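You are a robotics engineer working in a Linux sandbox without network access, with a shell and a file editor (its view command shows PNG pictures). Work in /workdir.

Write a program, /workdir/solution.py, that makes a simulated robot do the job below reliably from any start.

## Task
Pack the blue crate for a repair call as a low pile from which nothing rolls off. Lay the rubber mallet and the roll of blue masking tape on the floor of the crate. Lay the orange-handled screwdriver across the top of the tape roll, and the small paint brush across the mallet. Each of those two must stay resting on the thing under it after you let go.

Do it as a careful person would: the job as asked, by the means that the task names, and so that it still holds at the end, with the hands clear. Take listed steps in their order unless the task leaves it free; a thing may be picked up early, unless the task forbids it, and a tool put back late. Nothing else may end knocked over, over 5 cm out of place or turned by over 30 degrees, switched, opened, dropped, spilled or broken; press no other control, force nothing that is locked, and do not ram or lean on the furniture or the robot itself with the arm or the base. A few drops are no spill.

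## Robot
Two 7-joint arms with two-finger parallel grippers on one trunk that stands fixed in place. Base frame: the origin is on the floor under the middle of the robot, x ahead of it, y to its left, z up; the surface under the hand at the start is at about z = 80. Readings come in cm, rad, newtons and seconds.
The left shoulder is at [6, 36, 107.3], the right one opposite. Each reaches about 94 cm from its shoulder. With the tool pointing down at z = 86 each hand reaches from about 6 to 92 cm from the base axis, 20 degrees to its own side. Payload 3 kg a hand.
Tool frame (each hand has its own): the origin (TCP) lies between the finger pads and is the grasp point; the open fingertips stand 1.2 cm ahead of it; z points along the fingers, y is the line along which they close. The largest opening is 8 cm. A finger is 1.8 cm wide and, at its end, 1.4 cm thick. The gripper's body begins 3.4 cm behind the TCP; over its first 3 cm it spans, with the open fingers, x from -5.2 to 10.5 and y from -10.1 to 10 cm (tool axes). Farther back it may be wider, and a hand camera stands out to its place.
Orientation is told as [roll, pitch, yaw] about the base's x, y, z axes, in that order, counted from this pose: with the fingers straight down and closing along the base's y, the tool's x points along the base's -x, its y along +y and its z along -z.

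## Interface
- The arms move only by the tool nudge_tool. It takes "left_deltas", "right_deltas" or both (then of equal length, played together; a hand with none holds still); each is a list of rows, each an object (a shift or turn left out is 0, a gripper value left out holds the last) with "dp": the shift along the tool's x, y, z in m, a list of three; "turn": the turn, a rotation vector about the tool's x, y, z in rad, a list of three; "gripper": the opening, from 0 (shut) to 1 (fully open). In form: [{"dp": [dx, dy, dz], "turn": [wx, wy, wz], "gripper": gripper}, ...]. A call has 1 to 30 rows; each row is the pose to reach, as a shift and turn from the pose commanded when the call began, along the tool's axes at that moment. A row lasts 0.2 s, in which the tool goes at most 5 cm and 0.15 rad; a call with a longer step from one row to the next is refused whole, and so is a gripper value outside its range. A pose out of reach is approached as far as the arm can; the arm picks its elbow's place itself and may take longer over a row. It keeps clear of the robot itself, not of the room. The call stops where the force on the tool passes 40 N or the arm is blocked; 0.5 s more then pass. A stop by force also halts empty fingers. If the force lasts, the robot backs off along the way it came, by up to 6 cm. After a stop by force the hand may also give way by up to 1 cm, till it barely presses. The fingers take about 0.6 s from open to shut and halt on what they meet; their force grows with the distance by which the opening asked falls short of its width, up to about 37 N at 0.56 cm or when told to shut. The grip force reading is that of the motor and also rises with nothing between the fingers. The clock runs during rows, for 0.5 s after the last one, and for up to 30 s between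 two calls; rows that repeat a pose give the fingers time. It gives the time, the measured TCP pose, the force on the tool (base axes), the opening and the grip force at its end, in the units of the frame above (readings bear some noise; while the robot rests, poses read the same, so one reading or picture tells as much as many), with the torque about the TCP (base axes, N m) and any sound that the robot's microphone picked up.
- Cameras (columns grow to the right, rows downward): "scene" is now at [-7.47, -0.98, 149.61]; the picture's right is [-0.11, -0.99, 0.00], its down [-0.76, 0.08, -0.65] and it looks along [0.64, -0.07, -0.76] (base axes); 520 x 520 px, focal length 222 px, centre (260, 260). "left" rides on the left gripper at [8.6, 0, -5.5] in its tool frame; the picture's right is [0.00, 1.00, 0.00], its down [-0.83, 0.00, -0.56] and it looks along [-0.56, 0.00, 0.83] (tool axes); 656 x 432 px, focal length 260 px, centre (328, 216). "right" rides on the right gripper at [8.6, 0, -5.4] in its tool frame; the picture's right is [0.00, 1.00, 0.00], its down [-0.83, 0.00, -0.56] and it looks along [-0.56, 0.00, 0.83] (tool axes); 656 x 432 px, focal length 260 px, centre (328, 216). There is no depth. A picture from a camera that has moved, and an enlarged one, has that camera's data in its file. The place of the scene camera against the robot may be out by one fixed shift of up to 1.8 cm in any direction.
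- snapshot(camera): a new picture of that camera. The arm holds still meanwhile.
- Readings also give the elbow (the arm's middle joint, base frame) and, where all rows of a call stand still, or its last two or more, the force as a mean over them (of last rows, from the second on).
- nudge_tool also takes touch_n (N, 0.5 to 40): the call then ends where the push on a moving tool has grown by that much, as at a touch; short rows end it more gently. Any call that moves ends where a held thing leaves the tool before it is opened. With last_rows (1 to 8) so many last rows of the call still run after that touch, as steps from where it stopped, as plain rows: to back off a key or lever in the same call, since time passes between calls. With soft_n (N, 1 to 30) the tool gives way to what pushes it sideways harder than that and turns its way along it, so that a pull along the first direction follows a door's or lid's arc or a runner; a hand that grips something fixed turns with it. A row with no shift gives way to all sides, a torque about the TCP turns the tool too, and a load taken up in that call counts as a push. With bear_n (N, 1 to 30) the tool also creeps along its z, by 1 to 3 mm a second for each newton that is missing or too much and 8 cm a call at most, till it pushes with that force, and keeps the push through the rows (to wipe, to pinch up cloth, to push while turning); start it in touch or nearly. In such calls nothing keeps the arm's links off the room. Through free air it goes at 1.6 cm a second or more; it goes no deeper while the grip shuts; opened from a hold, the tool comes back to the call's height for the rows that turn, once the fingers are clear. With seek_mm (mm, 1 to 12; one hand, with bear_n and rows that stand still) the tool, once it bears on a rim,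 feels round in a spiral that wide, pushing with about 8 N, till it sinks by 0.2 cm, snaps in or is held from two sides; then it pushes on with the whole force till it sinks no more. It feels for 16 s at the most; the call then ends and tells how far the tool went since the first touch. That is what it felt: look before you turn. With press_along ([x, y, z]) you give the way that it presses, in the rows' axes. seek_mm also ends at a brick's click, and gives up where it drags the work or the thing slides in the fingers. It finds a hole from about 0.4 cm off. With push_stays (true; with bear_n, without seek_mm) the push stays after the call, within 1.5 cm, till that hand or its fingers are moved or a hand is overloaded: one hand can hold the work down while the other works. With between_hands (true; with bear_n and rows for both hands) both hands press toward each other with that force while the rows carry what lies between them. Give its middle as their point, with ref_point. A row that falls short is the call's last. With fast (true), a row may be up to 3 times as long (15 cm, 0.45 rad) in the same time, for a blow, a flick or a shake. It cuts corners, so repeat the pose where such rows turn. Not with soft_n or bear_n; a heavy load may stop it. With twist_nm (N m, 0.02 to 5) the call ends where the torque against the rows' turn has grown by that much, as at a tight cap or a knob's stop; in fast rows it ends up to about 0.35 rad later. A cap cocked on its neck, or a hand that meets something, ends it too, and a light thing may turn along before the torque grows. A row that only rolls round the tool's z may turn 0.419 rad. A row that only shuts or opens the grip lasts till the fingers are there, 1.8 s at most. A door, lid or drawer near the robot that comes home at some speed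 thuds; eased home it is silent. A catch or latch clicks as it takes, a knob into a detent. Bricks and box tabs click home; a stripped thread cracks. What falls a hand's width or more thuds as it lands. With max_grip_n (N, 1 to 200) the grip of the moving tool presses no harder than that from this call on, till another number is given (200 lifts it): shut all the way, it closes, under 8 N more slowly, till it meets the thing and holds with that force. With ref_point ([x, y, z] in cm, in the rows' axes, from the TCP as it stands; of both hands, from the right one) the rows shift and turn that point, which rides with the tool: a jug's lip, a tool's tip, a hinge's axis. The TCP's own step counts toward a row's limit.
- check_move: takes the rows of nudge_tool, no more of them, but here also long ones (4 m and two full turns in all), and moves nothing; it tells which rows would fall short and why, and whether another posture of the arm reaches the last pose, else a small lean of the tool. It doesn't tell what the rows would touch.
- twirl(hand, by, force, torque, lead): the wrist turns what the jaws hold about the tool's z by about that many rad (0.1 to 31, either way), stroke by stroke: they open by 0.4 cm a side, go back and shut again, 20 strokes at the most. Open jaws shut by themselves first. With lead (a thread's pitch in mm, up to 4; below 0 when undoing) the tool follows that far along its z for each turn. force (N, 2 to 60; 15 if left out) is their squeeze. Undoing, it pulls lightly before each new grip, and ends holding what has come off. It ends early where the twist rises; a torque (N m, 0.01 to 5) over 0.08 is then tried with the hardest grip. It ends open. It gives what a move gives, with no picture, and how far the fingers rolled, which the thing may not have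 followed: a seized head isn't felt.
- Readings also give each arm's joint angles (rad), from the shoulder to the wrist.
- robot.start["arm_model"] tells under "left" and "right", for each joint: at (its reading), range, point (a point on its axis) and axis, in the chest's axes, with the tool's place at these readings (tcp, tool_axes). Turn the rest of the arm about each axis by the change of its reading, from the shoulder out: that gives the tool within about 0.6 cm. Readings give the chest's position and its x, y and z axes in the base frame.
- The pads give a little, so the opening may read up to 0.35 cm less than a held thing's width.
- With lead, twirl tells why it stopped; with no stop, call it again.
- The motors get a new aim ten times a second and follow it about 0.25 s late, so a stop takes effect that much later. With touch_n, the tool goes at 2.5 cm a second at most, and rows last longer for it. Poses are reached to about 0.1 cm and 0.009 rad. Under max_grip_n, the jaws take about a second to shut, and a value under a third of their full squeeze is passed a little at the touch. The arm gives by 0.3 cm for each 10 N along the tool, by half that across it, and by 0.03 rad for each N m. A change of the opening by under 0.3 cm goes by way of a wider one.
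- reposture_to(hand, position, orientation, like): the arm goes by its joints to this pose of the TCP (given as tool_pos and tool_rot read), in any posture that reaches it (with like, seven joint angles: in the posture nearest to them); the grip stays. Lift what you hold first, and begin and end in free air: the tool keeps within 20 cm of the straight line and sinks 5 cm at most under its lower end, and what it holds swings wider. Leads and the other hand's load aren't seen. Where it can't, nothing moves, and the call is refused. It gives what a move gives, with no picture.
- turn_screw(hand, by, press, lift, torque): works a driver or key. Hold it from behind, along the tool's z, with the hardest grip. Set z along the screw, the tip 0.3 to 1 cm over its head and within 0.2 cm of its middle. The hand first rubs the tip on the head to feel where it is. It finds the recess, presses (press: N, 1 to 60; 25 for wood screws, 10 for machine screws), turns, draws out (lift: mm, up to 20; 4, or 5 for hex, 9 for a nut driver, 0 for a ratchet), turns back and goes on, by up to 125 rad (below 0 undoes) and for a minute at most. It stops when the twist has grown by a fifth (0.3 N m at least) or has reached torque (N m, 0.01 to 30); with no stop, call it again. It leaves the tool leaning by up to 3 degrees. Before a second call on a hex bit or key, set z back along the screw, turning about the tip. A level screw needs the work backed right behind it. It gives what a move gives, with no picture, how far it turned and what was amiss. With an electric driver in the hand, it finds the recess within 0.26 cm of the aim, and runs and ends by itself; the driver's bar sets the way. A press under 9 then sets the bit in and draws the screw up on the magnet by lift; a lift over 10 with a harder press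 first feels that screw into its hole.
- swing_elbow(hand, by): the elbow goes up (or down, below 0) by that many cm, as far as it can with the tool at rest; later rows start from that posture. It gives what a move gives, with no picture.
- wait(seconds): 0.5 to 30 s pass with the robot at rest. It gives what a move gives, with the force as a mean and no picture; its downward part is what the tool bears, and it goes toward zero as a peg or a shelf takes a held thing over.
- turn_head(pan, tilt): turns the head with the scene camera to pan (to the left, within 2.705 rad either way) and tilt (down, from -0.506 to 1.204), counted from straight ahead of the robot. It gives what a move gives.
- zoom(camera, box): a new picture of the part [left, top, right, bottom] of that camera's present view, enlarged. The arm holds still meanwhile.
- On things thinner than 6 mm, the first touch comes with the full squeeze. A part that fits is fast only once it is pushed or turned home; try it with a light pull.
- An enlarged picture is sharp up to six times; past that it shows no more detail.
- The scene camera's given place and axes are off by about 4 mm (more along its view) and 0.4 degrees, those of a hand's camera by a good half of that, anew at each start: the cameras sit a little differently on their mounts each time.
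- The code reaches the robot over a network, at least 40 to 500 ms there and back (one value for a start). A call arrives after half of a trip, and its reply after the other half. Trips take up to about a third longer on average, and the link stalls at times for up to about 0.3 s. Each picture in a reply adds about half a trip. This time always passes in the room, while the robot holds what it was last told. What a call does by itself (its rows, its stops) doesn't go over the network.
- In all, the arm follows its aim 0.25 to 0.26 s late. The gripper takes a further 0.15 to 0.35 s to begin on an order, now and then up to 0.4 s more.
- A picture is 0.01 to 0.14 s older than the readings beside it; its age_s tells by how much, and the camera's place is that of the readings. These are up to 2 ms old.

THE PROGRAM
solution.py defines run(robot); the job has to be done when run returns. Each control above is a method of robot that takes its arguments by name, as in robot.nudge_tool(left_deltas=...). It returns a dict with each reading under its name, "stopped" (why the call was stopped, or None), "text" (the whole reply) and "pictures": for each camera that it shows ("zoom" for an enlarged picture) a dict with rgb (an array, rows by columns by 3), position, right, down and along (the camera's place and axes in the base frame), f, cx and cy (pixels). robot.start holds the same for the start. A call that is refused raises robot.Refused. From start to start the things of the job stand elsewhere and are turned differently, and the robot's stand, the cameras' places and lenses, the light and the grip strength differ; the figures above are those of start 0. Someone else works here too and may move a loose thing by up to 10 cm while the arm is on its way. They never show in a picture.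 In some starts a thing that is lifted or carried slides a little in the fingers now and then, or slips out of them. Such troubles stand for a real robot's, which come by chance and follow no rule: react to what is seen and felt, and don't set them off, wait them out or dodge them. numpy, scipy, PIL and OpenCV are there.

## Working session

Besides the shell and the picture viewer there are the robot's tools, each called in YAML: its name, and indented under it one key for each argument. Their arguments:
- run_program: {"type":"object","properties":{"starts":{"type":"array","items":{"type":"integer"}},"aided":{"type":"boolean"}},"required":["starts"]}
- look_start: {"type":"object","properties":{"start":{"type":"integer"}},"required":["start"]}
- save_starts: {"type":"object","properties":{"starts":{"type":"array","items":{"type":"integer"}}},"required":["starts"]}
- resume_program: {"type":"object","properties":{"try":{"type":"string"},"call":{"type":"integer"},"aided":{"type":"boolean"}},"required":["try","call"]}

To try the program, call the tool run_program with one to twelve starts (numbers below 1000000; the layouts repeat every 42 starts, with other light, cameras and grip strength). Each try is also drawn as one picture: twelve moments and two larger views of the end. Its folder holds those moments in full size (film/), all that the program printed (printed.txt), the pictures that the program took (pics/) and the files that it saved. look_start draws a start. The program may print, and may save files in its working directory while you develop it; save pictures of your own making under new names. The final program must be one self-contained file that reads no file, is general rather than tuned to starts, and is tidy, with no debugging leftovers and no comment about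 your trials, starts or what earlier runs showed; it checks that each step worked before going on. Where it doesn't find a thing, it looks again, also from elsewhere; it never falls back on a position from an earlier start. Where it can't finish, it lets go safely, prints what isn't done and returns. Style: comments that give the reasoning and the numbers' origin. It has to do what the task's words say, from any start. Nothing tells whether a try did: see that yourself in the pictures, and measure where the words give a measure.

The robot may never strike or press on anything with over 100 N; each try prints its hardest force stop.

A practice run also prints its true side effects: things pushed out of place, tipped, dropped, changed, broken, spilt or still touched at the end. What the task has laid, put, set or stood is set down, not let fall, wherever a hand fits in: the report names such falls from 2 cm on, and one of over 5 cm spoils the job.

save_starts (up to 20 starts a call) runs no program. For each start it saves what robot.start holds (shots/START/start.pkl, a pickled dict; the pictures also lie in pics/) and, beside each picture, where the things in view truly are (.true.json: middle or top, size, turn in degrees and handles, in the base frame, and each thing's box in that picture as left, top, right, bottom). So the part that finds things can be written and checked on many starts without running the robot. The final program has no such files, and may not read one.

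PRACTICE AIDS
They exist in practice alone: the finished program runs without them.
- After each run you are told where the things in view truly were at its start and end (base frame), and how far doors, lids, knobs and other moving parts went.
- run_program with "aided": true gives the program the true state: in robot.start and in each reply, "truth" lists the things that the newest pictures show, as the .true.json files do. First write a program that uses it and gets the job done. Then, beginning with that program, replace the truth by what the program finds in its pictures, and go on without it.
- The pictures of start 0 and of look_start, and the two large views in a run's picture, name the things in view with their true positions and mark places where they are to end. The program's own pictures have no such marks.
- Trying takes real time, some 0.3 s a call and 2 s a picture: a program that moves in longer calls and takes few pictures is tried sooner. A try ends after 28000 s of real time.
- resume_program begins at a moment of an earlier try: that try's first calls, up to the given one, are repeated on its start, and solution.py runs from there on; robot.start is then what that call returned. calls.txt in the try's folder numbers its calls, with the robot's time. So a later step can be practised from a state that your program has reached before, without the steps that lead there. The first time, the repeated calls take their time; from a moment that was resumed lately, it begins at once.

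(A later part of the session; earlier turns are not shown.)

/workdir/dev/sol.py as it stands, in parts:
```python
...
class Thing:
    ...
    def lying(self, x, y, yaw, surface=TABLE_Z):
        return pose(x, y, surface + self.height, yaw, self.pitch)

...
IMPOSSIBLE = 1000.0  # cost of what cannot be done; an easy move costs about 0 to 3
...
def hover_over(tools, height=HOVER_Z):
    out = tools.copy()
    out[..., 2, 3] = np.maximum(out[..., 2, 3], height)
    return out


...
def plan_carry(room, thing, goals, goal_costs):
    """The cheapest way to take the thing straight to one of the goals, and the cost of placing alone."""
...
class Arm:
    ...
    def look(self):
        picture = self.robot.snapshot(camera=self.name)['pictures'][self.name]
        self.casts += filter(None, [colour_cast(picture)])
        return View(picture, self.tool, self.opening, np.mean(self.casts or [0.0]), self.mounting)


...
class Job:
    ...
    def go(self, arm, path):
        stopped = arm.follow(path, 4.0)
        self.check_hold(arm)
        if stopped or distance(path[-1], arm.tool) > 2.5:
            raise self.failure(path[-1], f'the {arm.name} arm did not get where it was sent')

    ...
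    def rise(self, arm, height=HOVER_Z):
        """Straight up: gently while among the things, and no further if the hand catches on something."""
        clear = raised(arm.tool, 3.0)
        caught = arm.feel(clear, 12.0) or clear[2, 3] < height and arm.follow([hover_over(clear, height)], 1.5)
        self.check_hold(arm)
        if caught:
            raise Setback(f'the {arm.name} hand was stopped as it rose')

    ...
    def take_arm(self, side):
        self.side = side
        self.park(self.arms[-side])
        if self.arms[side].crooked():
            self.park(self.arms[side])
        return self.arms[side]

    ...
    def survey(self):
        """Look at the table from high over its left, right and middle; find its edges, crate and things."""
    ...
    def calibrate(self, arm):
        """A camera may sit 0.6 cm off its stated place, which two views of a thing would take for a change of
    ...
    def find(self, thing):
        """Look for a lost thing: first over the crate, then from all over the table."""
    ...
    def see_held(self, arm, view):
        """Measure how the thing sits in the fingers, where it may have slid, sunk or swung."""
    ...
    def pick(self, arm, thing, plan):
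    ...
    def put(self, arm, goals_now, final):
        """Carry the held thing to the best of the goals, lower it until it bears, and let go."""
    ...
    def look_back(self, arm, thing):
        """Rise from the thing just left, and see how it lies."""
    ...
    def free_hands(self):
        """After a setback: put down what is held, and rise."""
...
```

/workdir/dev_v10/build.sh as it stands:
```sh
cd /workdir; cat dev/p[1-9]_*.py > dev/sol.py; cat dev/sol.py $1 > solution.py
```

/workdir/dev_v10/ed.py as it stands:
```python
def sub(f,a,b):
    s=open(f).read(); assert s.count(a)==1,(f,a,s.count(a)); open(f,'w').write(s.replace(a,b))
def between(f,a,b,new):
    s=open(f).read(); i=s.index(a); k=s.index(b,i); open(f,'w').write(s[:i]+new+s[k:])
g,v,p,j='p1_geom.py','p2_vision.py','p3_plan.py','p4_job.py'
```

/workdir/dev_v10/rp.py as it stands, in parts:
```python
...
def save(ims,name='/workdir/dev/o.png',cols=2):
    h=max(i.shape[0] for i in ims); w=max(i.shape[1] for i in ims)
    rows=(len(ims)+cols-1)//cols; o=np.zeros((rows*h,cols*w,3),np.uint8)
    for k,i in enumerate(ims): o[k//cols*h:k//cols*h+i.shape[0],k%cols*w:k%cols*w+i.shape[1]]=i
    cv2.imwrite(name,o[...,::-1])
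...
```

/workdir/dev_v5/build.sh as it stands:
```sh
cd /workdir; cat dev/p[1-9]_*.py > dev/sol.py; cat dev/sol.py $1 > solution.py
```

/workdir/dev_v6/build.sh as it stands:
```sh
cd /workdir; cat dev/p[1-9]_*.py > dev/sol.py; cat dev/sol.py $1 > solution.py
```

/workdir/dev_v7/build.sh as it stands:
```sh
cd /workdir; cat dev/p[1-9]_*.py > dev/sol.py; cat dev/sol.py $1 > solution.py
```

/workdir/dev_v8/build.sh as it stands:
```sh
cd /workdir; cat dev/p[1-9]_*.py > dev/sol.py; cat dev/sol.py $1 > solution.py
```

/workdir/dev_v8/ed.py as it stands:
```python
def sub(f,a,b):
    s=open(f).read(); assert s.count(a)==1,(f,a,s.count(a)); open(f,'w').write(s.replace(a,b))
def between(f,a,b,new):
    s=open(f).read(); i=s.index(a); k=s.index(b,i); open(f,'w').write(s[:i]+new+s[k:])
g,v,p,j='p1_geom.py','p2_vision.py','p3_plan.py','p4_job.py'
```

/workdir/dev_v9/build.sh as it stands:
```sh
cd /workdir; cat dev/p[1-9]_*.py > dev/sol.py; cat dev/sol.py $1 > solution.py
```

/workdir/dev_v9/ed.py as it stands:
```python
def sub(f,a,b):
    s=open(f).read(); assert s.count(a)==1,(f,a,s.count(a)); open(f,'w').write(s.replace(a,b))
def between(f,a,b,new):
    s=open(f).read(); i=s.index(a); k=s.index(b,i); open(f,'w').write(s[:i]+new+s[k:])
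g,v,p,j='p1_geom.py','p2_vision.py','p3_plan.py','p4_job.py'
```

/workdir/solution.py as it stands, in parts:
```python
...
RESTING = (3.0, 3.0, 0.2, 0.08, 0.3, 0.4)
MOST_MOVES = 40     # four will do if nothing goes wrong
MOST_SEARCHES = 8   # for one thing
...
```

```bash
cd /workdir/dev; cat hook.py > hook_neck.py; cat >> hook_neck.py <<'EOF'

def experiment(robot):
    job=Job(robot); job.survey(); room=job.room; s=room.screwdriver
    arm=job.take_arm(-1); job.calibrate(arm)
    g=room.grasps[s]; base=g.cost.copy()
    x=g.tool[:,0,3]; z=g.tool[:,:3,2]; cam=(g.tool[:,:3,0]@[1,0,0])
    want=(np.abs(x+1.3)<0.1)&(cam<0)&(np.abs(z[:,0]-0.24)<0.09)
    there=False
    for k in range(10):
        g.cost=np.where(want,0.0,2000.0) if there else base
        try:
            job.free_hands()
            if s.pose is None: job.find(s)
            arm=job.take_arm(-1)
            goal=s.lying(83.5,-42.5,np.radians(48+3*(k%3)))
            plan=plan_carry(room,s,goal[None],np.zeros(1))[0]
            if plan.cost>=IMPOSSIBLE:
                print(k,'impossible',there); there=False; continue
            job.handled.add(s)
            job.pick(arm,s,plan)
            job.rise(arm,0.0); job.see_held(arm,arm.look())
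            job.go(arm,[hover_over(arm.tool,99.0)]); job.see_held(arm,arm.look())
            job.put(arm,lambda:(goal[None],np.zeros(1)),final=False)
            job.look_back(arm,s)
            print(k,'ok',there,plan.cost); there=True
        except Setback as e: print(k,'setback',e)
EOF
bash build.sh dev/hook_neck.py
```

```text
(no output)
```

resume_program:
  try: "042_start134"
  call: 1

```text
start 134: the program ran to its end; ended at 471 s after 294 calls; force stops 0; side effects: none; picture: runs/044_start134/film.png
truly, at the start (base frame, cm): rubber mallet middle [66.8, 20.0, 82.9], turned -180.0 degrees; blue crate top [74.0, -11.2, 80.6], turned 119.0 degrees; masking tape middle [66.8, 32.0, 81.2], turned 90.0 degrees; cross screwdriver middle [75.8, -42.7, 81.5], turned -21.0 degrees; paint brush middle [51.9, -48.2, 80.6], turned -70.0 degrees; blue crate middle [74.0, -11.2, 87.5], turned 119.0 degrees
truly, at the end (base frame, cm): rubber mallet middle [66.8, 20.0, 82.9], turned -180.0 degrees; blue crate top [74.0, -11.2, 80.6], turned 119.0 degrees; masking tape middle [66.8, 32.0, 81.2], turned 90.0 degrees; cross screwdriver middle [83.5, -42.2, 81.5], turned 49.0 degrees; paint brush middle [51.9, -48.2, 80.6], turned -70.0 degrees; wound stator middle [104.3, -33.0, 86.1], turned 90.0 degrees; wound stator middle [104.4, -28.6, 89.8], turned 88.0 degrees; wound stator middle [104.4, -37.4, 82.4], turned -180.0 degrees; wound stator middle [104.5, -24.2, 93.5], turned 179.0 degrees; wound stator middle [104.4, -28.6, 82.4], turned 89.0 degrees; wound stator middle [104.4, -24.2, 86.1], turned -179.0 degrees; wound stator middle [104.3, -19.8, 97.2], turned 89.0 degrees; wound stator middle [113.6, -38.1, 89.8], turned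 -179.0 degrees; wound stator middle [113.6, -33.7, 93.5], turned 91.0 degrees; wound stator middle [104.4, -19.8, 89.8], turned 90.0 degrees; wound stator middle [113.6, -42.4, 86.1], turned 91.0 degrees
0 ok False 8.168979241050714
1 ok True 0.15896028668964526
2 ok True 0.07512614383882503
3 ok True 0.16690777334061313
4 ok True 0.13373862544113846
5 ok True 0.09359747753827963
6 ok True 0.1520319529307014
7 ok True 0.14009555351646352
8 ok True 0.0995334448218306
9 ok True 0.15672251873890325
```

```bash
cd /workdir/dev; bash build.sh; cmp ../solution.py solution_clean_042.py; grep -v " see \| crate \|carry z\|stop  " ../runs/044_start134/log.txt | cut -c1-140
```

```text
[15 37s] CALIB right [-0.16  0.17]
[15 37s] PICK screwdriver right c8.2 o3.2 tilt5 (77.36,-43.43,81.68 y-22.4 p-0.0 r4.6) at [1.8 0.  0.5] stop None
[24 54s]  gripped 0.57 (-1.78,0.03,-0.48 y0.1 p2.5 r-0.0)
[26 56s]  held screwdriver (-1.78,-0.04,-0.63 y-0.2 p4.3 r-0.1) open0.57 
[28 58s]  held screwdriver (-1.78,-0.01,-0.65 y-0.3 p4.4 r-0.0) open0.57 
[30 60s]  held screwdriver (-1.80,-0.02,-0.62 y-0.3 p3.9 r-0.1) open0.57 
[32 63s]  held screwdriver (-1.89,-0.00,-0.46 y-0.4 p1.3 r-0.0) open0.57 
[36 72s]  held screwdriver (-1.88,-0.02,-0.60 y-0.4 p4.5 r-0.0) open0.57 
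[38 77s]  down (83.50,-42.50,81.30 y48.0 p2.3 r0.0) dz-0.18
[43 84s] PICK screwdriver right c0.2 o5.2 tilt7 (82.70,-43.32,81.63 y47.9 p-7.5 r-0.0) at [-1.3  0.   0.3] stop None
[52 100s]  gripped 2.66 (1.18,0.02,-0.41 y0.5 p9.1 r0.5)
[54 102s]  held screwdriver (0.96,-0.04,-0.64 y0.3 p12.3 r0.5) open2.66 
[56 103s]  held screwdriver (0.95,-0.11,-0.61 y0.0 p12.4 r0.5) open2.66 
[58 106s]  held screwdriver (0.95,-0.11,-0.61 y0.0 p12.4 r0.5) open2.66 
[60 107s]  held screwdriver (0.92,-0.01,-0.63 y0.6 p12.2 r0.7) open2.66 
[64 115s]  held screwdriver (1.00,-0.06,-0.55 y0.0 p11.8 r0.7) open2.66 
[66 120s]  down (83.50,-42.50,81.30 y51.0 p2.3 r-0.0) dz-0.13
[71 128s] PICK screwdriver right c0.1 o5.2 tilt8 (82.69,-43.46,81.63 y52.1 p-7.6 r0.0) at [-1.3 -0.   0.3] stop None
[80 142s]  gripped 2.65 (1.16,-0.01,-0.55 y0.1 p9.2 r0.0)
[82 144s]  held screwdriver (0.93,-0.05,-0.83 y-0.1 p12.8 r0.0) open2.65 
[84 146s]  held screwdriver (0.93,0.32,-0.83 y3.0 p11.9 r0.9) open2.65 
[86 148s]  held screwdriver (0.92,0.05,-0.70 y0.9 p11.8 r0.5) open2.65 
[88 149s]  held screwdriver (0.92,0.01,-0.69 y0.5 p12.2 r0.5) open2.65 
[92 158s]  held screwdriver (0.97,-0.07,-0.75 y-0.2 p11.9 r0.4) open2.65 
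[94 163s]  down (83.50,-42.50,81.30 y54.0 p2.3 r0.0) dz-0.19
[99 170s] PICK screwdriver right c0.2 o5.2 tilt8 (82.68,-43.47,81.63 y54.7 p-7.6 r0.0) at [-1.3  0.   0.3] stop None
[108 185s]  gripped 2.65 (1.24,0.05,-0.51 y0.3 p9.1 r-0.1)
[110 187s]  held screwdriver (0.98,-0.05,-0.75 y-0.1 p12.6 r-0.1) open2.65 
[112 189s]  held screwdriver (1.03,0.03,-0.59 y0.6 p11.7 r0.1) open2.65 
[114 191s]  held screwdriver (1.02,0.02,-0.61 y0.6 p11.5 r0.0) open2.65 
[116 192s]  held screwdriver (1.00,0.01,-0.72 y0.6 p12.3 r0.0) open2.65 
[120 201s]  held screwdriver (1.01,-0.06,-0.66 y0.0 p11.7 r-0.1) open2.65 
[122 206s]  down (83.50,-42.50,81.30 y48.0 p2.3 r0.0) dz-0.19
[127 213s] PICK screwdriver right c0.1 o5.2 tilt7 (82.81,-43.30,81.61 y48.5 p-7.0 r0.0) at [-1.3  0.   0.3] stop None
[136 228s]  gripped 2.65 (1.11,0.07,-0.60 y0.2 p9.2 r0.0)
[138 230s]  held screwdriver (0.89,-0.07,-0.82 y-0.3 p12.4 r-0.1) open2.65 
[140 232s]  held screwdriver (0.88,-0.07,-0.79 y-0.4 p11.7 r-0.1) open2.65 
[142 234s]  held screwdriver (0.88,-0.07,-0.79 y-0.4 p11.7 r-0.1) open2.65 
[144 235s]  held screwdriver (0.92,0.00,-0.76 y0.2 p11.8 r0.1) open2.65 
[148 244s]  held screwdriver (0.93,-0.10,-0.77 y-0.4 p11.4 r-0.0) open2.65 
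[150 249s]  down (83.50,-42.50,81.30 y51.0 p2.3 r-0.0) dz-0.19
[155 256s] PICK screwdriver right c0.1 o5.2 tilt7 (82.75,-43.35,81.62 y51.5 p-6.9 r0.0) at [-1.3  0.   0.3] stop None
[164 271s]  gripped 2.67 (1.25,-0.02,-0.59 y-0.3 p9.1 r-0.1)
[166 273s]  held screwdriver (1.07,-0.03,-0.82 y-0.5 p12.0 r-0.2) open2.67 
[168 274s]  held screwdriver (1.11,0.39,-0.64 y3.1 p11.1 r0.8) open2.67 
[170 277s]  held screwdriver (1.11,0.39,-0.64 y3.1 p11.1 r0.8) open2.67 
[172 278s]  held screwdriver (1.03,0.15,-0.80 y1.0 p11.9 r0.4) open2.67 
[175 286s]  held screwdriver (1.05,-0.07,-0.66 y-0.6 p11.0 r0.0) open2.67 
[177 291s]  down (83.50,-42.50,81.30 y54.0 p2.3 r0.0) dz-0.14
[182 298s] PICK screwdriver right c0.2 o5.2 tilt7 (82.91,-43.33,81.62 y54.6 p-6.8 r0.0) at [-1.3  0.   0.3] stop None
[191 315s]  gripped 2.69 (1.20,-0.00,-0.57 y0.0 p9.5 r-0.5)
[193 317s]  held screwdriver (0.98,-0.05,-0.82 y-0.2 p12.3 r-0.5) open2.69 
[195 319s]  held screwdriver (1.04,-0.00,-0.61 y0.3 p11.0 r-0.4) open2.69 
[197 321s]  held screwdriver (1.01,0.03,-0.69 y0.6 p11.5 r-0.3) open2.69 
[199 322s]  held screwdriver (0.97,0.07,-0.77 y0.4 p12.0 r-0.3) open2.69 
[203 331s]  held screwdriver (1.01,-0.06,-0.72 y-0.1 p11.4 r-0.5) open2.69 
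[205 336s]  down (83.50,-42.50,81.30 y48.0 p2.3 r0.0) dz-0.20
[210 343s] PICK screwdriver right c0.1 o5.2 tilt7 (82.86,-43.28,81.61 y48.2 p-7.0 r-0.0) at [-1.3  0.   0.3] stop None
[219 358s]  gripped 2.67 (1.33,-0.00,-0.58 y0.0 p8.9 r-0.4)
[221 360s]  held screwdriver (1.14,-0.05,-0.76 y-0.1 p11.8 r-0.4) open2.67 
[223 362s]  held screwdriver (1.16,-0.06,-0.75 y-0.2 p11.4 r-0.4) open2.67 
[225 364s]  held screwdriver (1.14,-0.06,-0.76 y-0.2 p11.6 r-0.4) open2.67 
[227 365s]  held screwdriver (1.14,0.03,-0.72 y0.5 p11.6 r-0.1) open2.67 
[231 374s]  held screwdriver (1.19,-0.09,-0.69 y-0.2 p10.9 r-0.3) open2.67 
[233 379s]  down (83.50,-42.50,81.30 y51.0 p2.3 r-0.0) dz-0.16
[238 386s] PICK screwdriver right c0.1 o5.2 tilt7 (82.90,-43.27,81.63 y51.3 p-6.8 r0.0) at [-1.3  0.   0.3] stop None
[247 401s]  gripped 2.65 (1.22,-0.03,-0.54 y0.4 p9.2 r0.0)
[249 403s]  held screwdriver (0.99,-0.05,-0.76 y0.3 p11.7 r0.1) open2.65 
[251 405s]  held screwdriver (1.03,-0.03,-0.66 y0.2 p11.3 r0.3) open2.65 
[253 407s]  held screwdriver (0.98,-0.03,-0.69 y0.9 p11.4 r0.5) open2.65 
[255 408s]  held screwdriver (0.96,-0.03,-0.64 y0.4 p11.3 r0.6) open2.65 
[259 416s]  held screwdriver (1.00,-0.08,-0.71 y-0.0 p11.2 r0.6) open2.65 
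[261 422s]  down (83.50,-42.50,81.30 y54.0 p2.3 r0.0) dz-0.20
[266 428s] PICK screwdriver right c0.2 o5.2 tilt7 (82.93,-43.34,81.62 y55.0 p-6.9 r0.0) at [-1.3  0.   0.3] stop None
[275 443s]  gripped 2.67 (1.24,-0.11,-0.57 y0.1 p9.4 r0.0)
[277 445s]  held screwdriver (0.96,-0.08,-0.77 y0.1 p12.4 r0.2) open2.67 
[279 447s]  held screwdriver (1.00,0.11,-0.64 y1.2 p11.0 r0.6) open2.67 
[281 449s]  held screwdriver (0.98,0.04,-0.68 y1.1 p11.7 r0.7) open2.67 
[283 450s]  held screwdriver (0.98,0.04,-0.68 y1.1 p11.7 r0.7) open2.67 
[287 459s]  held screwdriver (0.99,-0.05,-0.69 y0.3 p11.4 r0.6) open2.67 
[289 464s]  down (83.50,-42.50,81.30 y48.0 p2.3 r0.0) dz-0.18
[294 471s] END real 718 layings {'mallet': 0, 'tape': 0, 'screwdriver': 0, 'brush': 0}
```

```bash
cd /workdir; python - <<'EOF'
from PIL import Image, ImageDraw
import glob,os
def mont(run, nums, out, cols=5, w=328):
    ims=[]
    for n in nums:
        f=glob.glob(f'runs/{run}/pics/{n:03d}_*.png')[0]
        im=Image.open(f).convert('RGB').resize((w,int(w*432/656)))
        ImageDraw.Draw(im).text((4,4),os.path.basename(f),fill=(255,255,0))
        ims.append(im)
    h=ims[0].size[1]
    M=Image.new('RGB',(cols*w,((len(ims)+cols-1)//cols)*h))
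    for i,im in enumerate(ims): M.paste(im,((i%cols)*w,(i//cols)*h))
    M.save(out)
def nums(run,a,b): return [n for n in sorted(int(os.path.basename(f)[:3]) for f in glob.glob(f'runs/{run}/pics/*.png')) if a<=n<=b]
N=nums('042_start135',124,566); print(len(N))
mont('042_start135',N[:48],'dev/m135a.png',cols=8,w=246)
mont('042_start135',N[48:],'dev/m135b.png',cols=8,w=246)
EOF
```

```text
100
```

View /workdir/dev/m135a.png

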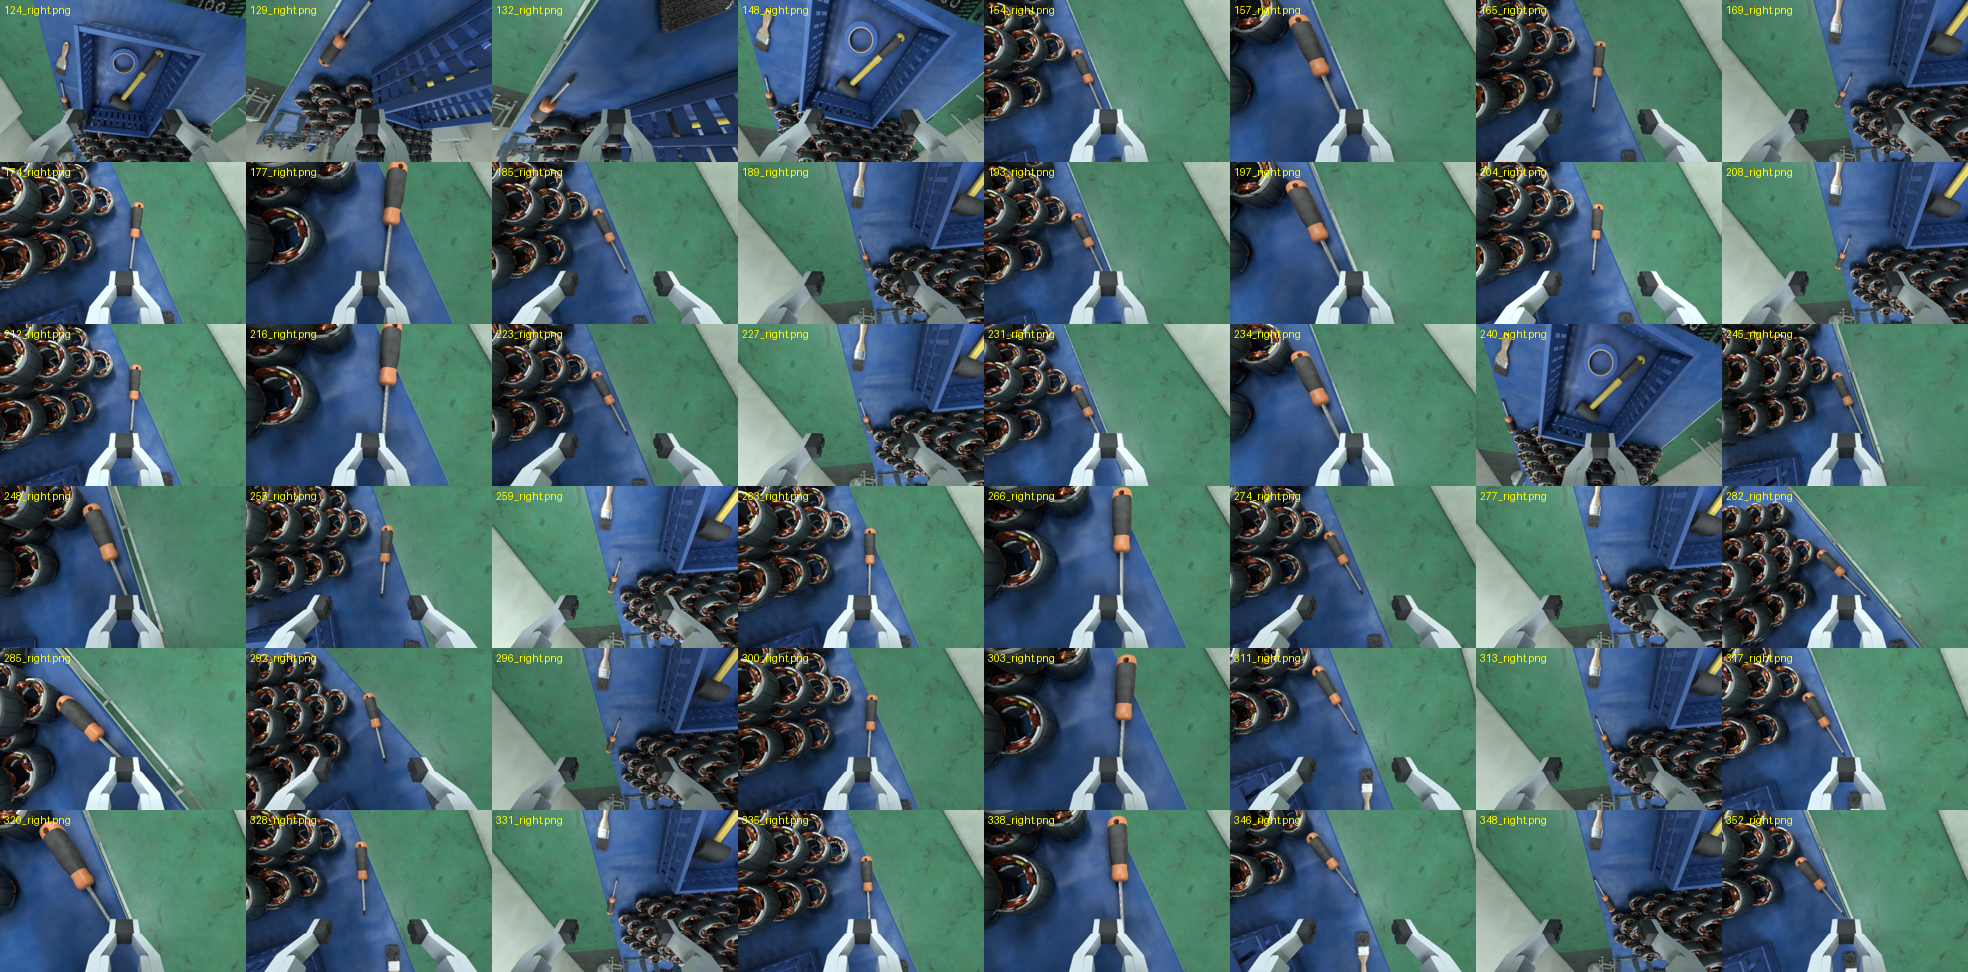

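View /workdir/dev/m135b.png

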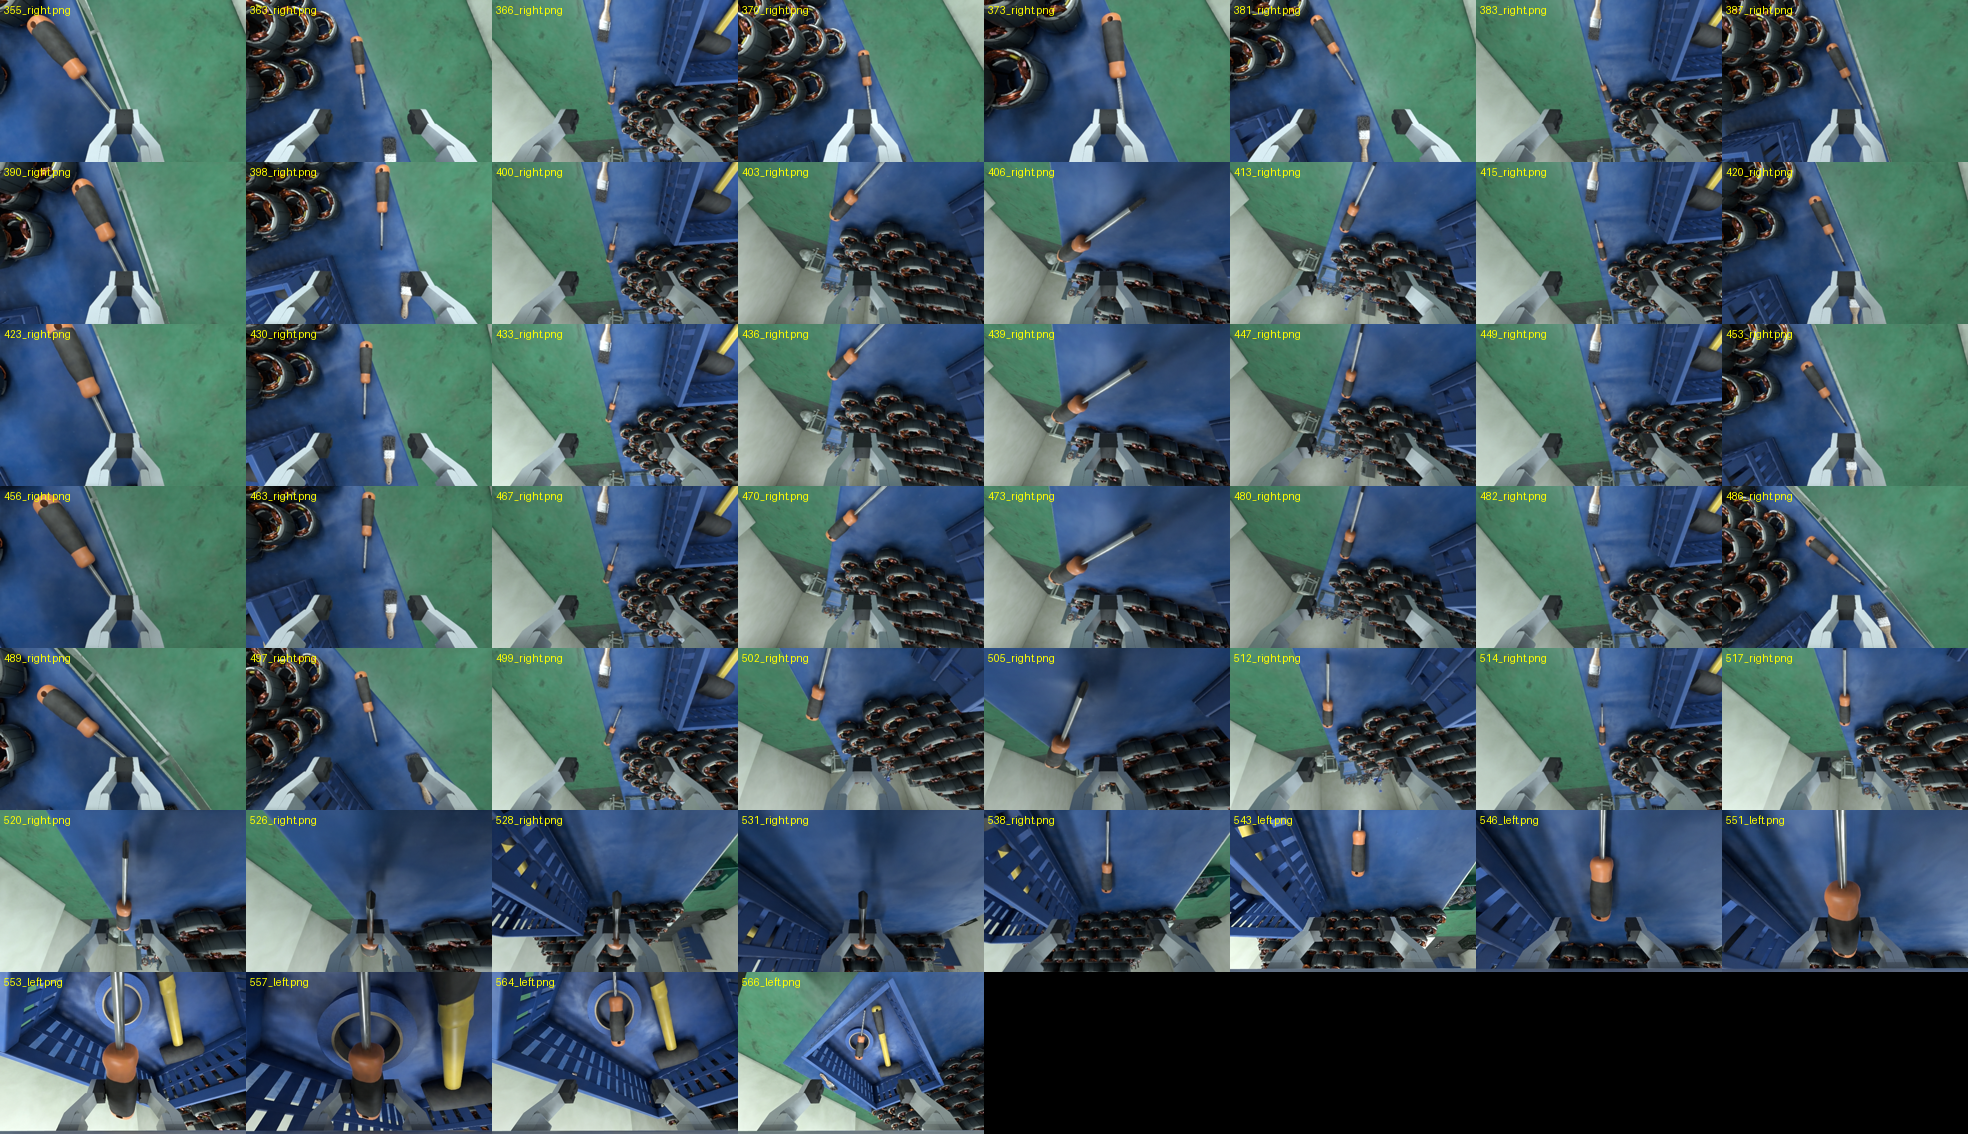

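```bash
cd /workdir/dev && python - <<'EOF'
from ed import *
sub(j, "MOST_MOVES = 40     # four will do if nothing goes wrong", "MOST_MOVES = 60     # four will do if nothing goes wrong; a stroke at full stretch may gain only 0.5 cm")
EOF
bash build.sh; cd ..; diff solution.py dev/solution_clean_042.py
```

```text
1346c1346
< MOST_MOVES = 60     # four will do if nothing goes wrong; a stroke at full stretch may gain only 0.5 cm
---
> MOST_MOVES = 40     # four will do if nothing goes wrong
```

run_program:
  starts: [144,145,146,147,148,149,150,151,152,153,154,155]

```text
start 144: the program ran to its end; ended at 372 s after 177 calls; force stops 0; side effects: none; picture: runs/045_start144/film.png
truly, at the start (base frame, cm): rubber mallet middle [76.0, 21.4, 82.9], turned -180.0 degrees; blue crate top [67.4, -7.4, 80.6], turned -5.0 degrees; masking tape middle [94.5, 36.3, 81.2], turned -52.0 degrees; cross screwdriver middle [93.6, -38.1, 81.5], turned 30.0 degrees; paint brush middle [71.9, -44.2, 80.6], turned 85.0 degrees; blue crate middle [67.4, -7.4, 87.5], turned -5.0 degrees
truly, at the end (base frame, cm): rubber mallet middle [66.9, -11.2, 83.5], turned 154.0 degrees; blue crate top [67.4, -7.4, 80.6], turned -5.0 degrees; masking tape middle [75.5, -5.6, 81.8], turned -36.0 degrees; cross screwdriver middle [78.4, -3.2, 83.2], turned 36.0 degrees; paint brush middle [62.8, -9.9, 84.2], turned 63.0 degrees
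Trying again: the mallet lies elsewhere now.
Trying again: the screwdriver slipped out of the fingers.
Trying again: the screwdriver slipped out of the fingers.
Packed: mallet and tape on the floor of the crate, screwdriver on the tape, brush on the mallet.

start 145: the program ran to its end; ended at 382 s after 183 calls; force stops 0; side effects: none; picture: runs/045_start145/film.png
truly, at the start (base frame, cm): rubber mallet middle [75.4, 20.0, 82.9], turned -180.0 degrees; blue crate top [69.3, -11.0, 80.6], turned 78.0 degrees; masking tape middle [86.0, 33.3, 81.2], turned -175.0 degrees; cross screwdriver middle [89.8, -44.8, 81.5], turned -135.0 degrees; paint brush middle [54.9, -41.2, 80.6], turned 171.0 degrees; blue crate middle [69.3, -11.0, 87.5], turned 78.0 degrees
truly, at the end (base frame, cm): rubber mallet middle [65.3, -10.5, 83.5], turned -81.0 degrees; blue crate top [69.3, -11.0, 80.6], turned 78.0 degrees; masking tape middle [73.5, -3.6, 81.8], turned -171.0 degrees; cross screwdriver middle [75.1, -6.2, 84.1], turned -60.0 degrees; paint brush middle [66.0, -13.4, 84.3], turned -172.0 degrees
Trying again: the tape lies elsewhere now.
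Packed: mallet and tape on the floor of the crate, screwdriver on the tape, brush on the mallet.

start 146: the program ran to its end; ended at 410 s after 191 calls; force stops 0; side effects: none; picture: runs/045_start146/film.png
truly, at the start (base frame, cm): rubber mallet middle [75.4, 20.0, 82.9], turned -180.0 degrees; blue crate top [68.6, -10.4, 80.6], turned 90.0 degrees; masking tape middle [86.1, 33.8, 81.2], turned 93.0 degrees; cross screwdriver middle [91.2, -40.6, 81.5], turned -92.0 degrees; paint brush middle [64.2, -41.7, 80.6], turned -48.0 degrees; blue crate middle [68.6, -10.4, 87.5], turned 90.0 degrees
truly, at the end (base frame, cm): rubber mallet middle [64.6, -10.6, 83.5], turned -69.0 degrees; blue crate top [68.6, -10.4, 80.6], turned 90.0 degrees; masking tape middle [71.0, -2.2, 81.8], turned 120.0 degrees; cross screwdriver middle [72.9, -4.8, 84.1], turned -63.0 degrees; paint brush middle [65.1, -13.6, 84.2], turned 21.0 degrees
Trying again: the mallet slipped out of the fingers.
Packed: mallet and tape on the floor of the crate, screwdriver on the tape, brush on the mallet.

start 147: the program ran to its end; ended at 590 s after 255 calls; force stops 0; side effects: none; picture: runs/045_start147/film.png
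truly, at the start (base frame, cm): rubber mallet middle [85.4, 21.7, 82.9], turned -9.0 degrees; blue crate top [64.5, -12.4, 80.6], turned 81.0 degrees; masking tape middle [67.8, 37.7, 81.2], turned 71.0 degrees; cross screwdriver middle [94.0, -31.7, 81.5], turned -111.0 degrees; paint brush middle [60.3, -43.6, 80.6], turned -70.0 degrees; blue crate middle [64.5, -12.4, 87.5], turned 81.0 degrees
truly, at the end (base frame, cm): rubber mallet middle [60.6, -11.7, 83.5], turned -78.0 degrees; blue crate top [64.5, -12.4, 80.6], turned 81.0 degrees; masking tape middle [68.2, -4.7, 81.8], turned 66.0 degrees; cross screwdriver middle [69.7, -7.2, 84.1], turned -61.0 degrees; paint brush middle [60.5, -14.8, 84.2], turned 11.0 degrees
Trying again: the screwdriver slipped out of the fingers.
Packed: mallet and tape on the floor of the crate, screwdriver on the tape, brush on the mallet.

start 148: the program ran to its end; ended at 240 s after 129 calls; force stops 0; side effects: none; picture: runs/045_start148/film.png
truly, at the start (base frame, cm): rubber mallet middle [64.2, 18.1, 82.9], turned 3.0 degrees; blue crate top [65.6, -13.2, 80.6], turned -13.0 degrees; masking tape middle [62.7, 33.2, 81.2], turned -176.0 degrees; cross screwdriver middle [76.3, -49.3, 81.5], turned -152.0 degrees; paint brush middle [51.0, -45.5, 80.6], turned -120.0 degrees; blue crate middle [65.6, -13.2, 87.5], turned -13.0 degrees; wound stator middle [104.4, 11.0, 100.9], turned 88.0 degrees; wound stator middle [104.3, 15.4, 97.2], turned -180.0 degrees; wound stator middle [104.5, 6.6, 104.6], turned 91.0 degrees; wound stator middle [104.4, 19.8, 93.5], turned 180.0 degrees; wound stator middle [104.3, 6.6, 97.2], turned 91.0 degrees; wound stator middle [104.5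, 11.0, 93.5], turned 88.0 degrees; wound stator middle [104.3, 15.4, 89.8], turned 90.0 degrees; wound stator middle [104.4, 2.2, 100.9], turned 89.0 degrees; wound stator middle [104.5, 2.2, 108.3], turned 179.0 degrees; wound stator middle [104.4, 24.2, 89.8], turned 90.0 degrees
truly, at the end (base frame, cm): rubber mallet middle [66.4, -9.3, 83.5], turned -34.0 degrees; blue crate top [65.6, -13.2, 80.6], turned -13.0 degrees; masking tape middle [57.3, -13.8, 81.8], turned -167.0 degrees; cross screwdriver middle [59.5, -16.0, 84.1], turned -44.0 degrees; paint brush middle [69.4, -10.8, 84.3], turned -122.0 degrees
Packed: mallet and tape on the floor of the crate, screwdriver on the tape, brush on the mallet.

start 149: the program ran to its end; ended at 664 s after 275 calls; force stops 0; side effects: none; picture: runs/045_start149/film.png
truly, at the start (base frame, cm): rubber mallet middle [69.6, 35.0, 82.9], turned -180.0 degrees; blue crate top [64.0, -4.0, 80.6], turned 88.0 degrees; masking tape middle [80.3, 47.0, 81.2], turned -90.0 degrees; cross screwdriver middle [96.0, -20.2, 81.5], turned -60.0 degrees; paint brush middle [60.2, -34.7, 80.6], turned 33.0 degrees; blue crate middle [64.0, -4.0, 87.5], turned 88.0 degrees
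truly, at the end (base frame, cm): rubber mallet middle [68.0, -3.4, 83.5], turned -113.0 degrees; blue crate top [63.9, -3.0, 80.6], turned 89.0 degrees; masking tape middle [61.7, 5.2, 81.8], turned -89.0 degrees; cross screwdriver middle [64.0, 7.3, 84.1], turned 38.0 degrees; paint brush middle [66.4, -6.4, 84.4], turned -23.0 degrees
Trying again: the mallet is not where it was.
Trying again: the mallet slipped out of the fingers.
Trying again: the screwdriver slipped out of the fingers.
Packed: mallet and tape on the floor of the crate, screwdriver on the tape, brush on the mallet.

start 150: the program ran to its end; ended at 395 s after 202 calls; force stops 0; side effects: none; picture: runs/045_start150/film.png
truly, at the start (base frame, cm): rubber mallet middle [67.2, 40.0, 82.9], turned -180.0 degrees; blue crate top [65.0, 8.3, 80.6], turned -49.0 degrees; masking tape middle [71.4, 52.8, 81.2], turned 90.0 degrees; cross screwdriver middle [95.5, -28.5, 81.5], turned 175.0 degrees; paint brush middle [62.1, -27.1, 80.6], turned 65.0 degrees; blue crate middle [65.0, 8.3, 87.5], turned -49.0 degrees
truly, at the end (base frame, cm): rubber mallet middle [67.7, 10.9, 83.5], turned 151.0 degrees; blue crate top [65.0, 8.3, 80.6], turned -49.0 degrees; masking tape middle [68.3, 0.6, 81.8], turned 98.0 degrees; cross screwdriver middle [65.3, 1.3, 84.1], turned 166.0 degrees; paint brush middle [62.9, 13.2, 84.4], turned 61.0 degrees
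Trying again: the tape slipped out of the fingers.
Trying again: the screwdriver lies elsewhere now.
Trying again: the screwdriver slipped out of the fingers.
Trying again: the right hand was stopped as it rose.
Packed: mallet and tape on the floor of the crate, screwdriver on the tape, brush on the mallet.

start 151: the program ran to its end; ended at 347 s after 167 calls; force stops 0; side effects: none; picture: runs/045_start151/film.png
truly, at the start (base frame, cm): rubber mallet middle [67.2, 20.0, 82.9], turned -180.0 degrees; blue crate top [68.1, -15.0, 80.6], turned 92.0 degrees; masking tape middle [64.1, 34.5, 81.2], turned -1.0 degrees; cross screwdriver middle [87.9, -41.8, 81.5], turned -178.0 degrees; paint brush middle [58.5, -46.6, 80.6], turned 41.0 degrees; blue crate middle [68.1, -15.0, 87.5], turned 92.0 degrees; wound stator middle [104.4, 19.8, 93.5], turned 180.0 degrees; wound stator middle [104.3, 15.4, 97.2], turned -180.0 degrees
truly, at the end (base frame, cm): rubber mallet middle [71.8, -14.8, 83.5], turned 113.0 degrees; blue crate top [68.1, -15.0, 80.6], turned 92.0 degrees; masking tape middle [65.9, -23.3, 81.8], turned -5.0 degrees; cross screwdriver middle [63.8, -20.9, 84.1], turned 128.0 degrees; paint brush middle [70.1, -12.2, 84.2], turned 21.0 degrees
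Packed: mallet and tape on the floor of the crate, screwdriver on the tape, brush on the mallet.

start 152: the program ran to its end; ended at 314 s after 158 calls; force stops 0; side effects: none; picture: runs/045_start152/film.png
truly, at the start (base frame, cm): rubber mallet middle [71.4, 25.0, 82.9], turned -180.0 degrees; blue crate top [69.0, -5.4, 80.6], turned -99.0 degrees; masking tape middle [59.6, 38.7, 81.2], turned 106.0 degrees; cross screwdriver middle [84.1, -41.8, 81.5], turned -177.0 degrees; paint brush middle [66.7, -32.9, 80.6], turned 2.0 degrees; blue crate middle [69.0, -5.4, 87.5], turned -99.0 degrees
truly, at the end (base frame, cm): rubber mallet middle [72.8, -6.2, 83.5], turned -120.0 degrees; blue crate top [69.0, -5.4, 80.6], turned -99.0 degrees; masking tape middle [67.9, 2.6, 81.8], turned 32.0 degrees; cross screwdriver middle [65.4, 0.7, 84.1], turned -142.0 degrees; paint brush middle [71.3, -8.6, 84.3], turned -29.0 degrees
Trying again: the tape lies elsewhere now.
Packed: mallet and tape on the floor of the crate, screwdriver on the tape, brush on the mallet.

start 153: the program ran to its end; ended at 326 s after 171 calls; force stops 0; side effects: none; picture: runs/045_start153/film.png
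truly, at the start (base frame, cm): rubber mallet middle [65.6, 20.0, 82.9], turned -180.0 degrees; blue crate top [68.2, -8.7, 80.6], turned 98.0 degrees; masking tape middle [69.3, 33.4, 81.2], turned -170.0 degrees; cross screwdriver middle [79.6, -45.0, 81.5], turned -47.0 degrees; paint brush middle [56.1, -38.9, 80.6], turned -180.0 degrees; blue crate middle [68.2, -8.7, 87.5], turned 98.0 degrees
truly, at the end (base frame, cm): rubber mallet middle [64.5, -9.4, 83.5], turned -62.0 degrees; blue crate top [68.2, -8.7, 80.6], turned 98.0 degrees; masking tape middle [69.5, -0.6, 81.8], turned -173.0 degrees; cross screwdriver middle [71.7, -2.4, 83.3], turned -44.0 degrees; paint brush middle [66.7, -12.1, 84.2], turned -153.0 degrees
Trying again: the screwdriver slipped out of the fingers.
Trying again: the brush slipped out of the fingers.
Trying again: the right hand was stopped as it rose.
Packed: mallet and tape on the floor of the crate, screwdriver on the tape, brush on the mallet.

start 154: the program ran to its end; ended at 341 s after 149 calls; force stops 0; side effects: none; picture: runs/045_start154/film.png
truly, at the start (base frame, cm): rubber mallet middle [82.8, 20.0, 82.9], turned -180.0 degrees; blue crate top [62.8, -8.2, 80.6], turned -85.0 degrees; masking tape middle [82.8, 32.0, 81.2], turned 90.0 degrees; cross screwdriver middle [88.1, -41.6, 81.5], turned -166.0 degrees; paint brush middle [66.0, -44.2, 80.6], turned -61.0 degrees; blue crate middle [62.8, -8.2, 87.5], turned -85.0 degrees
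truly, at the end (base frame, cm): rubber mallet middle [58.5, -8.9, 83.5], turned -64.0 degrees; blue crate top [62.8, -8.2, 80.6], turned -85.0 degrees; masking tape middle [64.7, 0.0, 81.8], turned 116.0 degrees; cross screwdriver middle [67.4, -1.9, 84.1], turned -38.0 degrees; paint brush middle [59.1, -12.0, 84.1], turned 26.0 degrees
Packed: mallet and tape on the floor of the crate, screwdriver on the tape, brush on the mallet.

start 155: the program ran to its end; ended at 287 s after 139 calls; force stops 0; side effects: none; picture: runs/045_start155/film.png
truly, at the start (base frame, cm): rubber mallet middle [71.0, 11.8, 82.9], turned -180.0 degrees; blue crate top [73.4, -14.9, 80.6], turned -4.0 degrees; masking tape middle [73.6, 26.1, 81.2], turned -1.0 degrees; cross screwdriver middle [80.3, -43.6, 81.5], turned 174.0 degrees; paint brush middle [60.7, -49.7, 80.6], turned 91.0 degrees; blue crate middle [73.4, -14.9, 87.5], turned -4.0 degrees
truly, at the end (base frame, cm): rubber mallet middle [73.5, -10.9, 83.5], turned -26.0 degrees; blue crate top [73.4, -14.9, 80.6], turned -4.0 degrees; masking tape middle [65.0, -16.6, 81.8], turned 6.0 degrees; cross screwdriver middle [63.0, -13.8, 84.1], turned 128.0 degrees; paint brush middle [76.1, -12.5, 84.3], turned 66.0 degrees
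Packed: mallet and tape on the floor of the crate, screwdriver on the tape, brush on the mallet.
```

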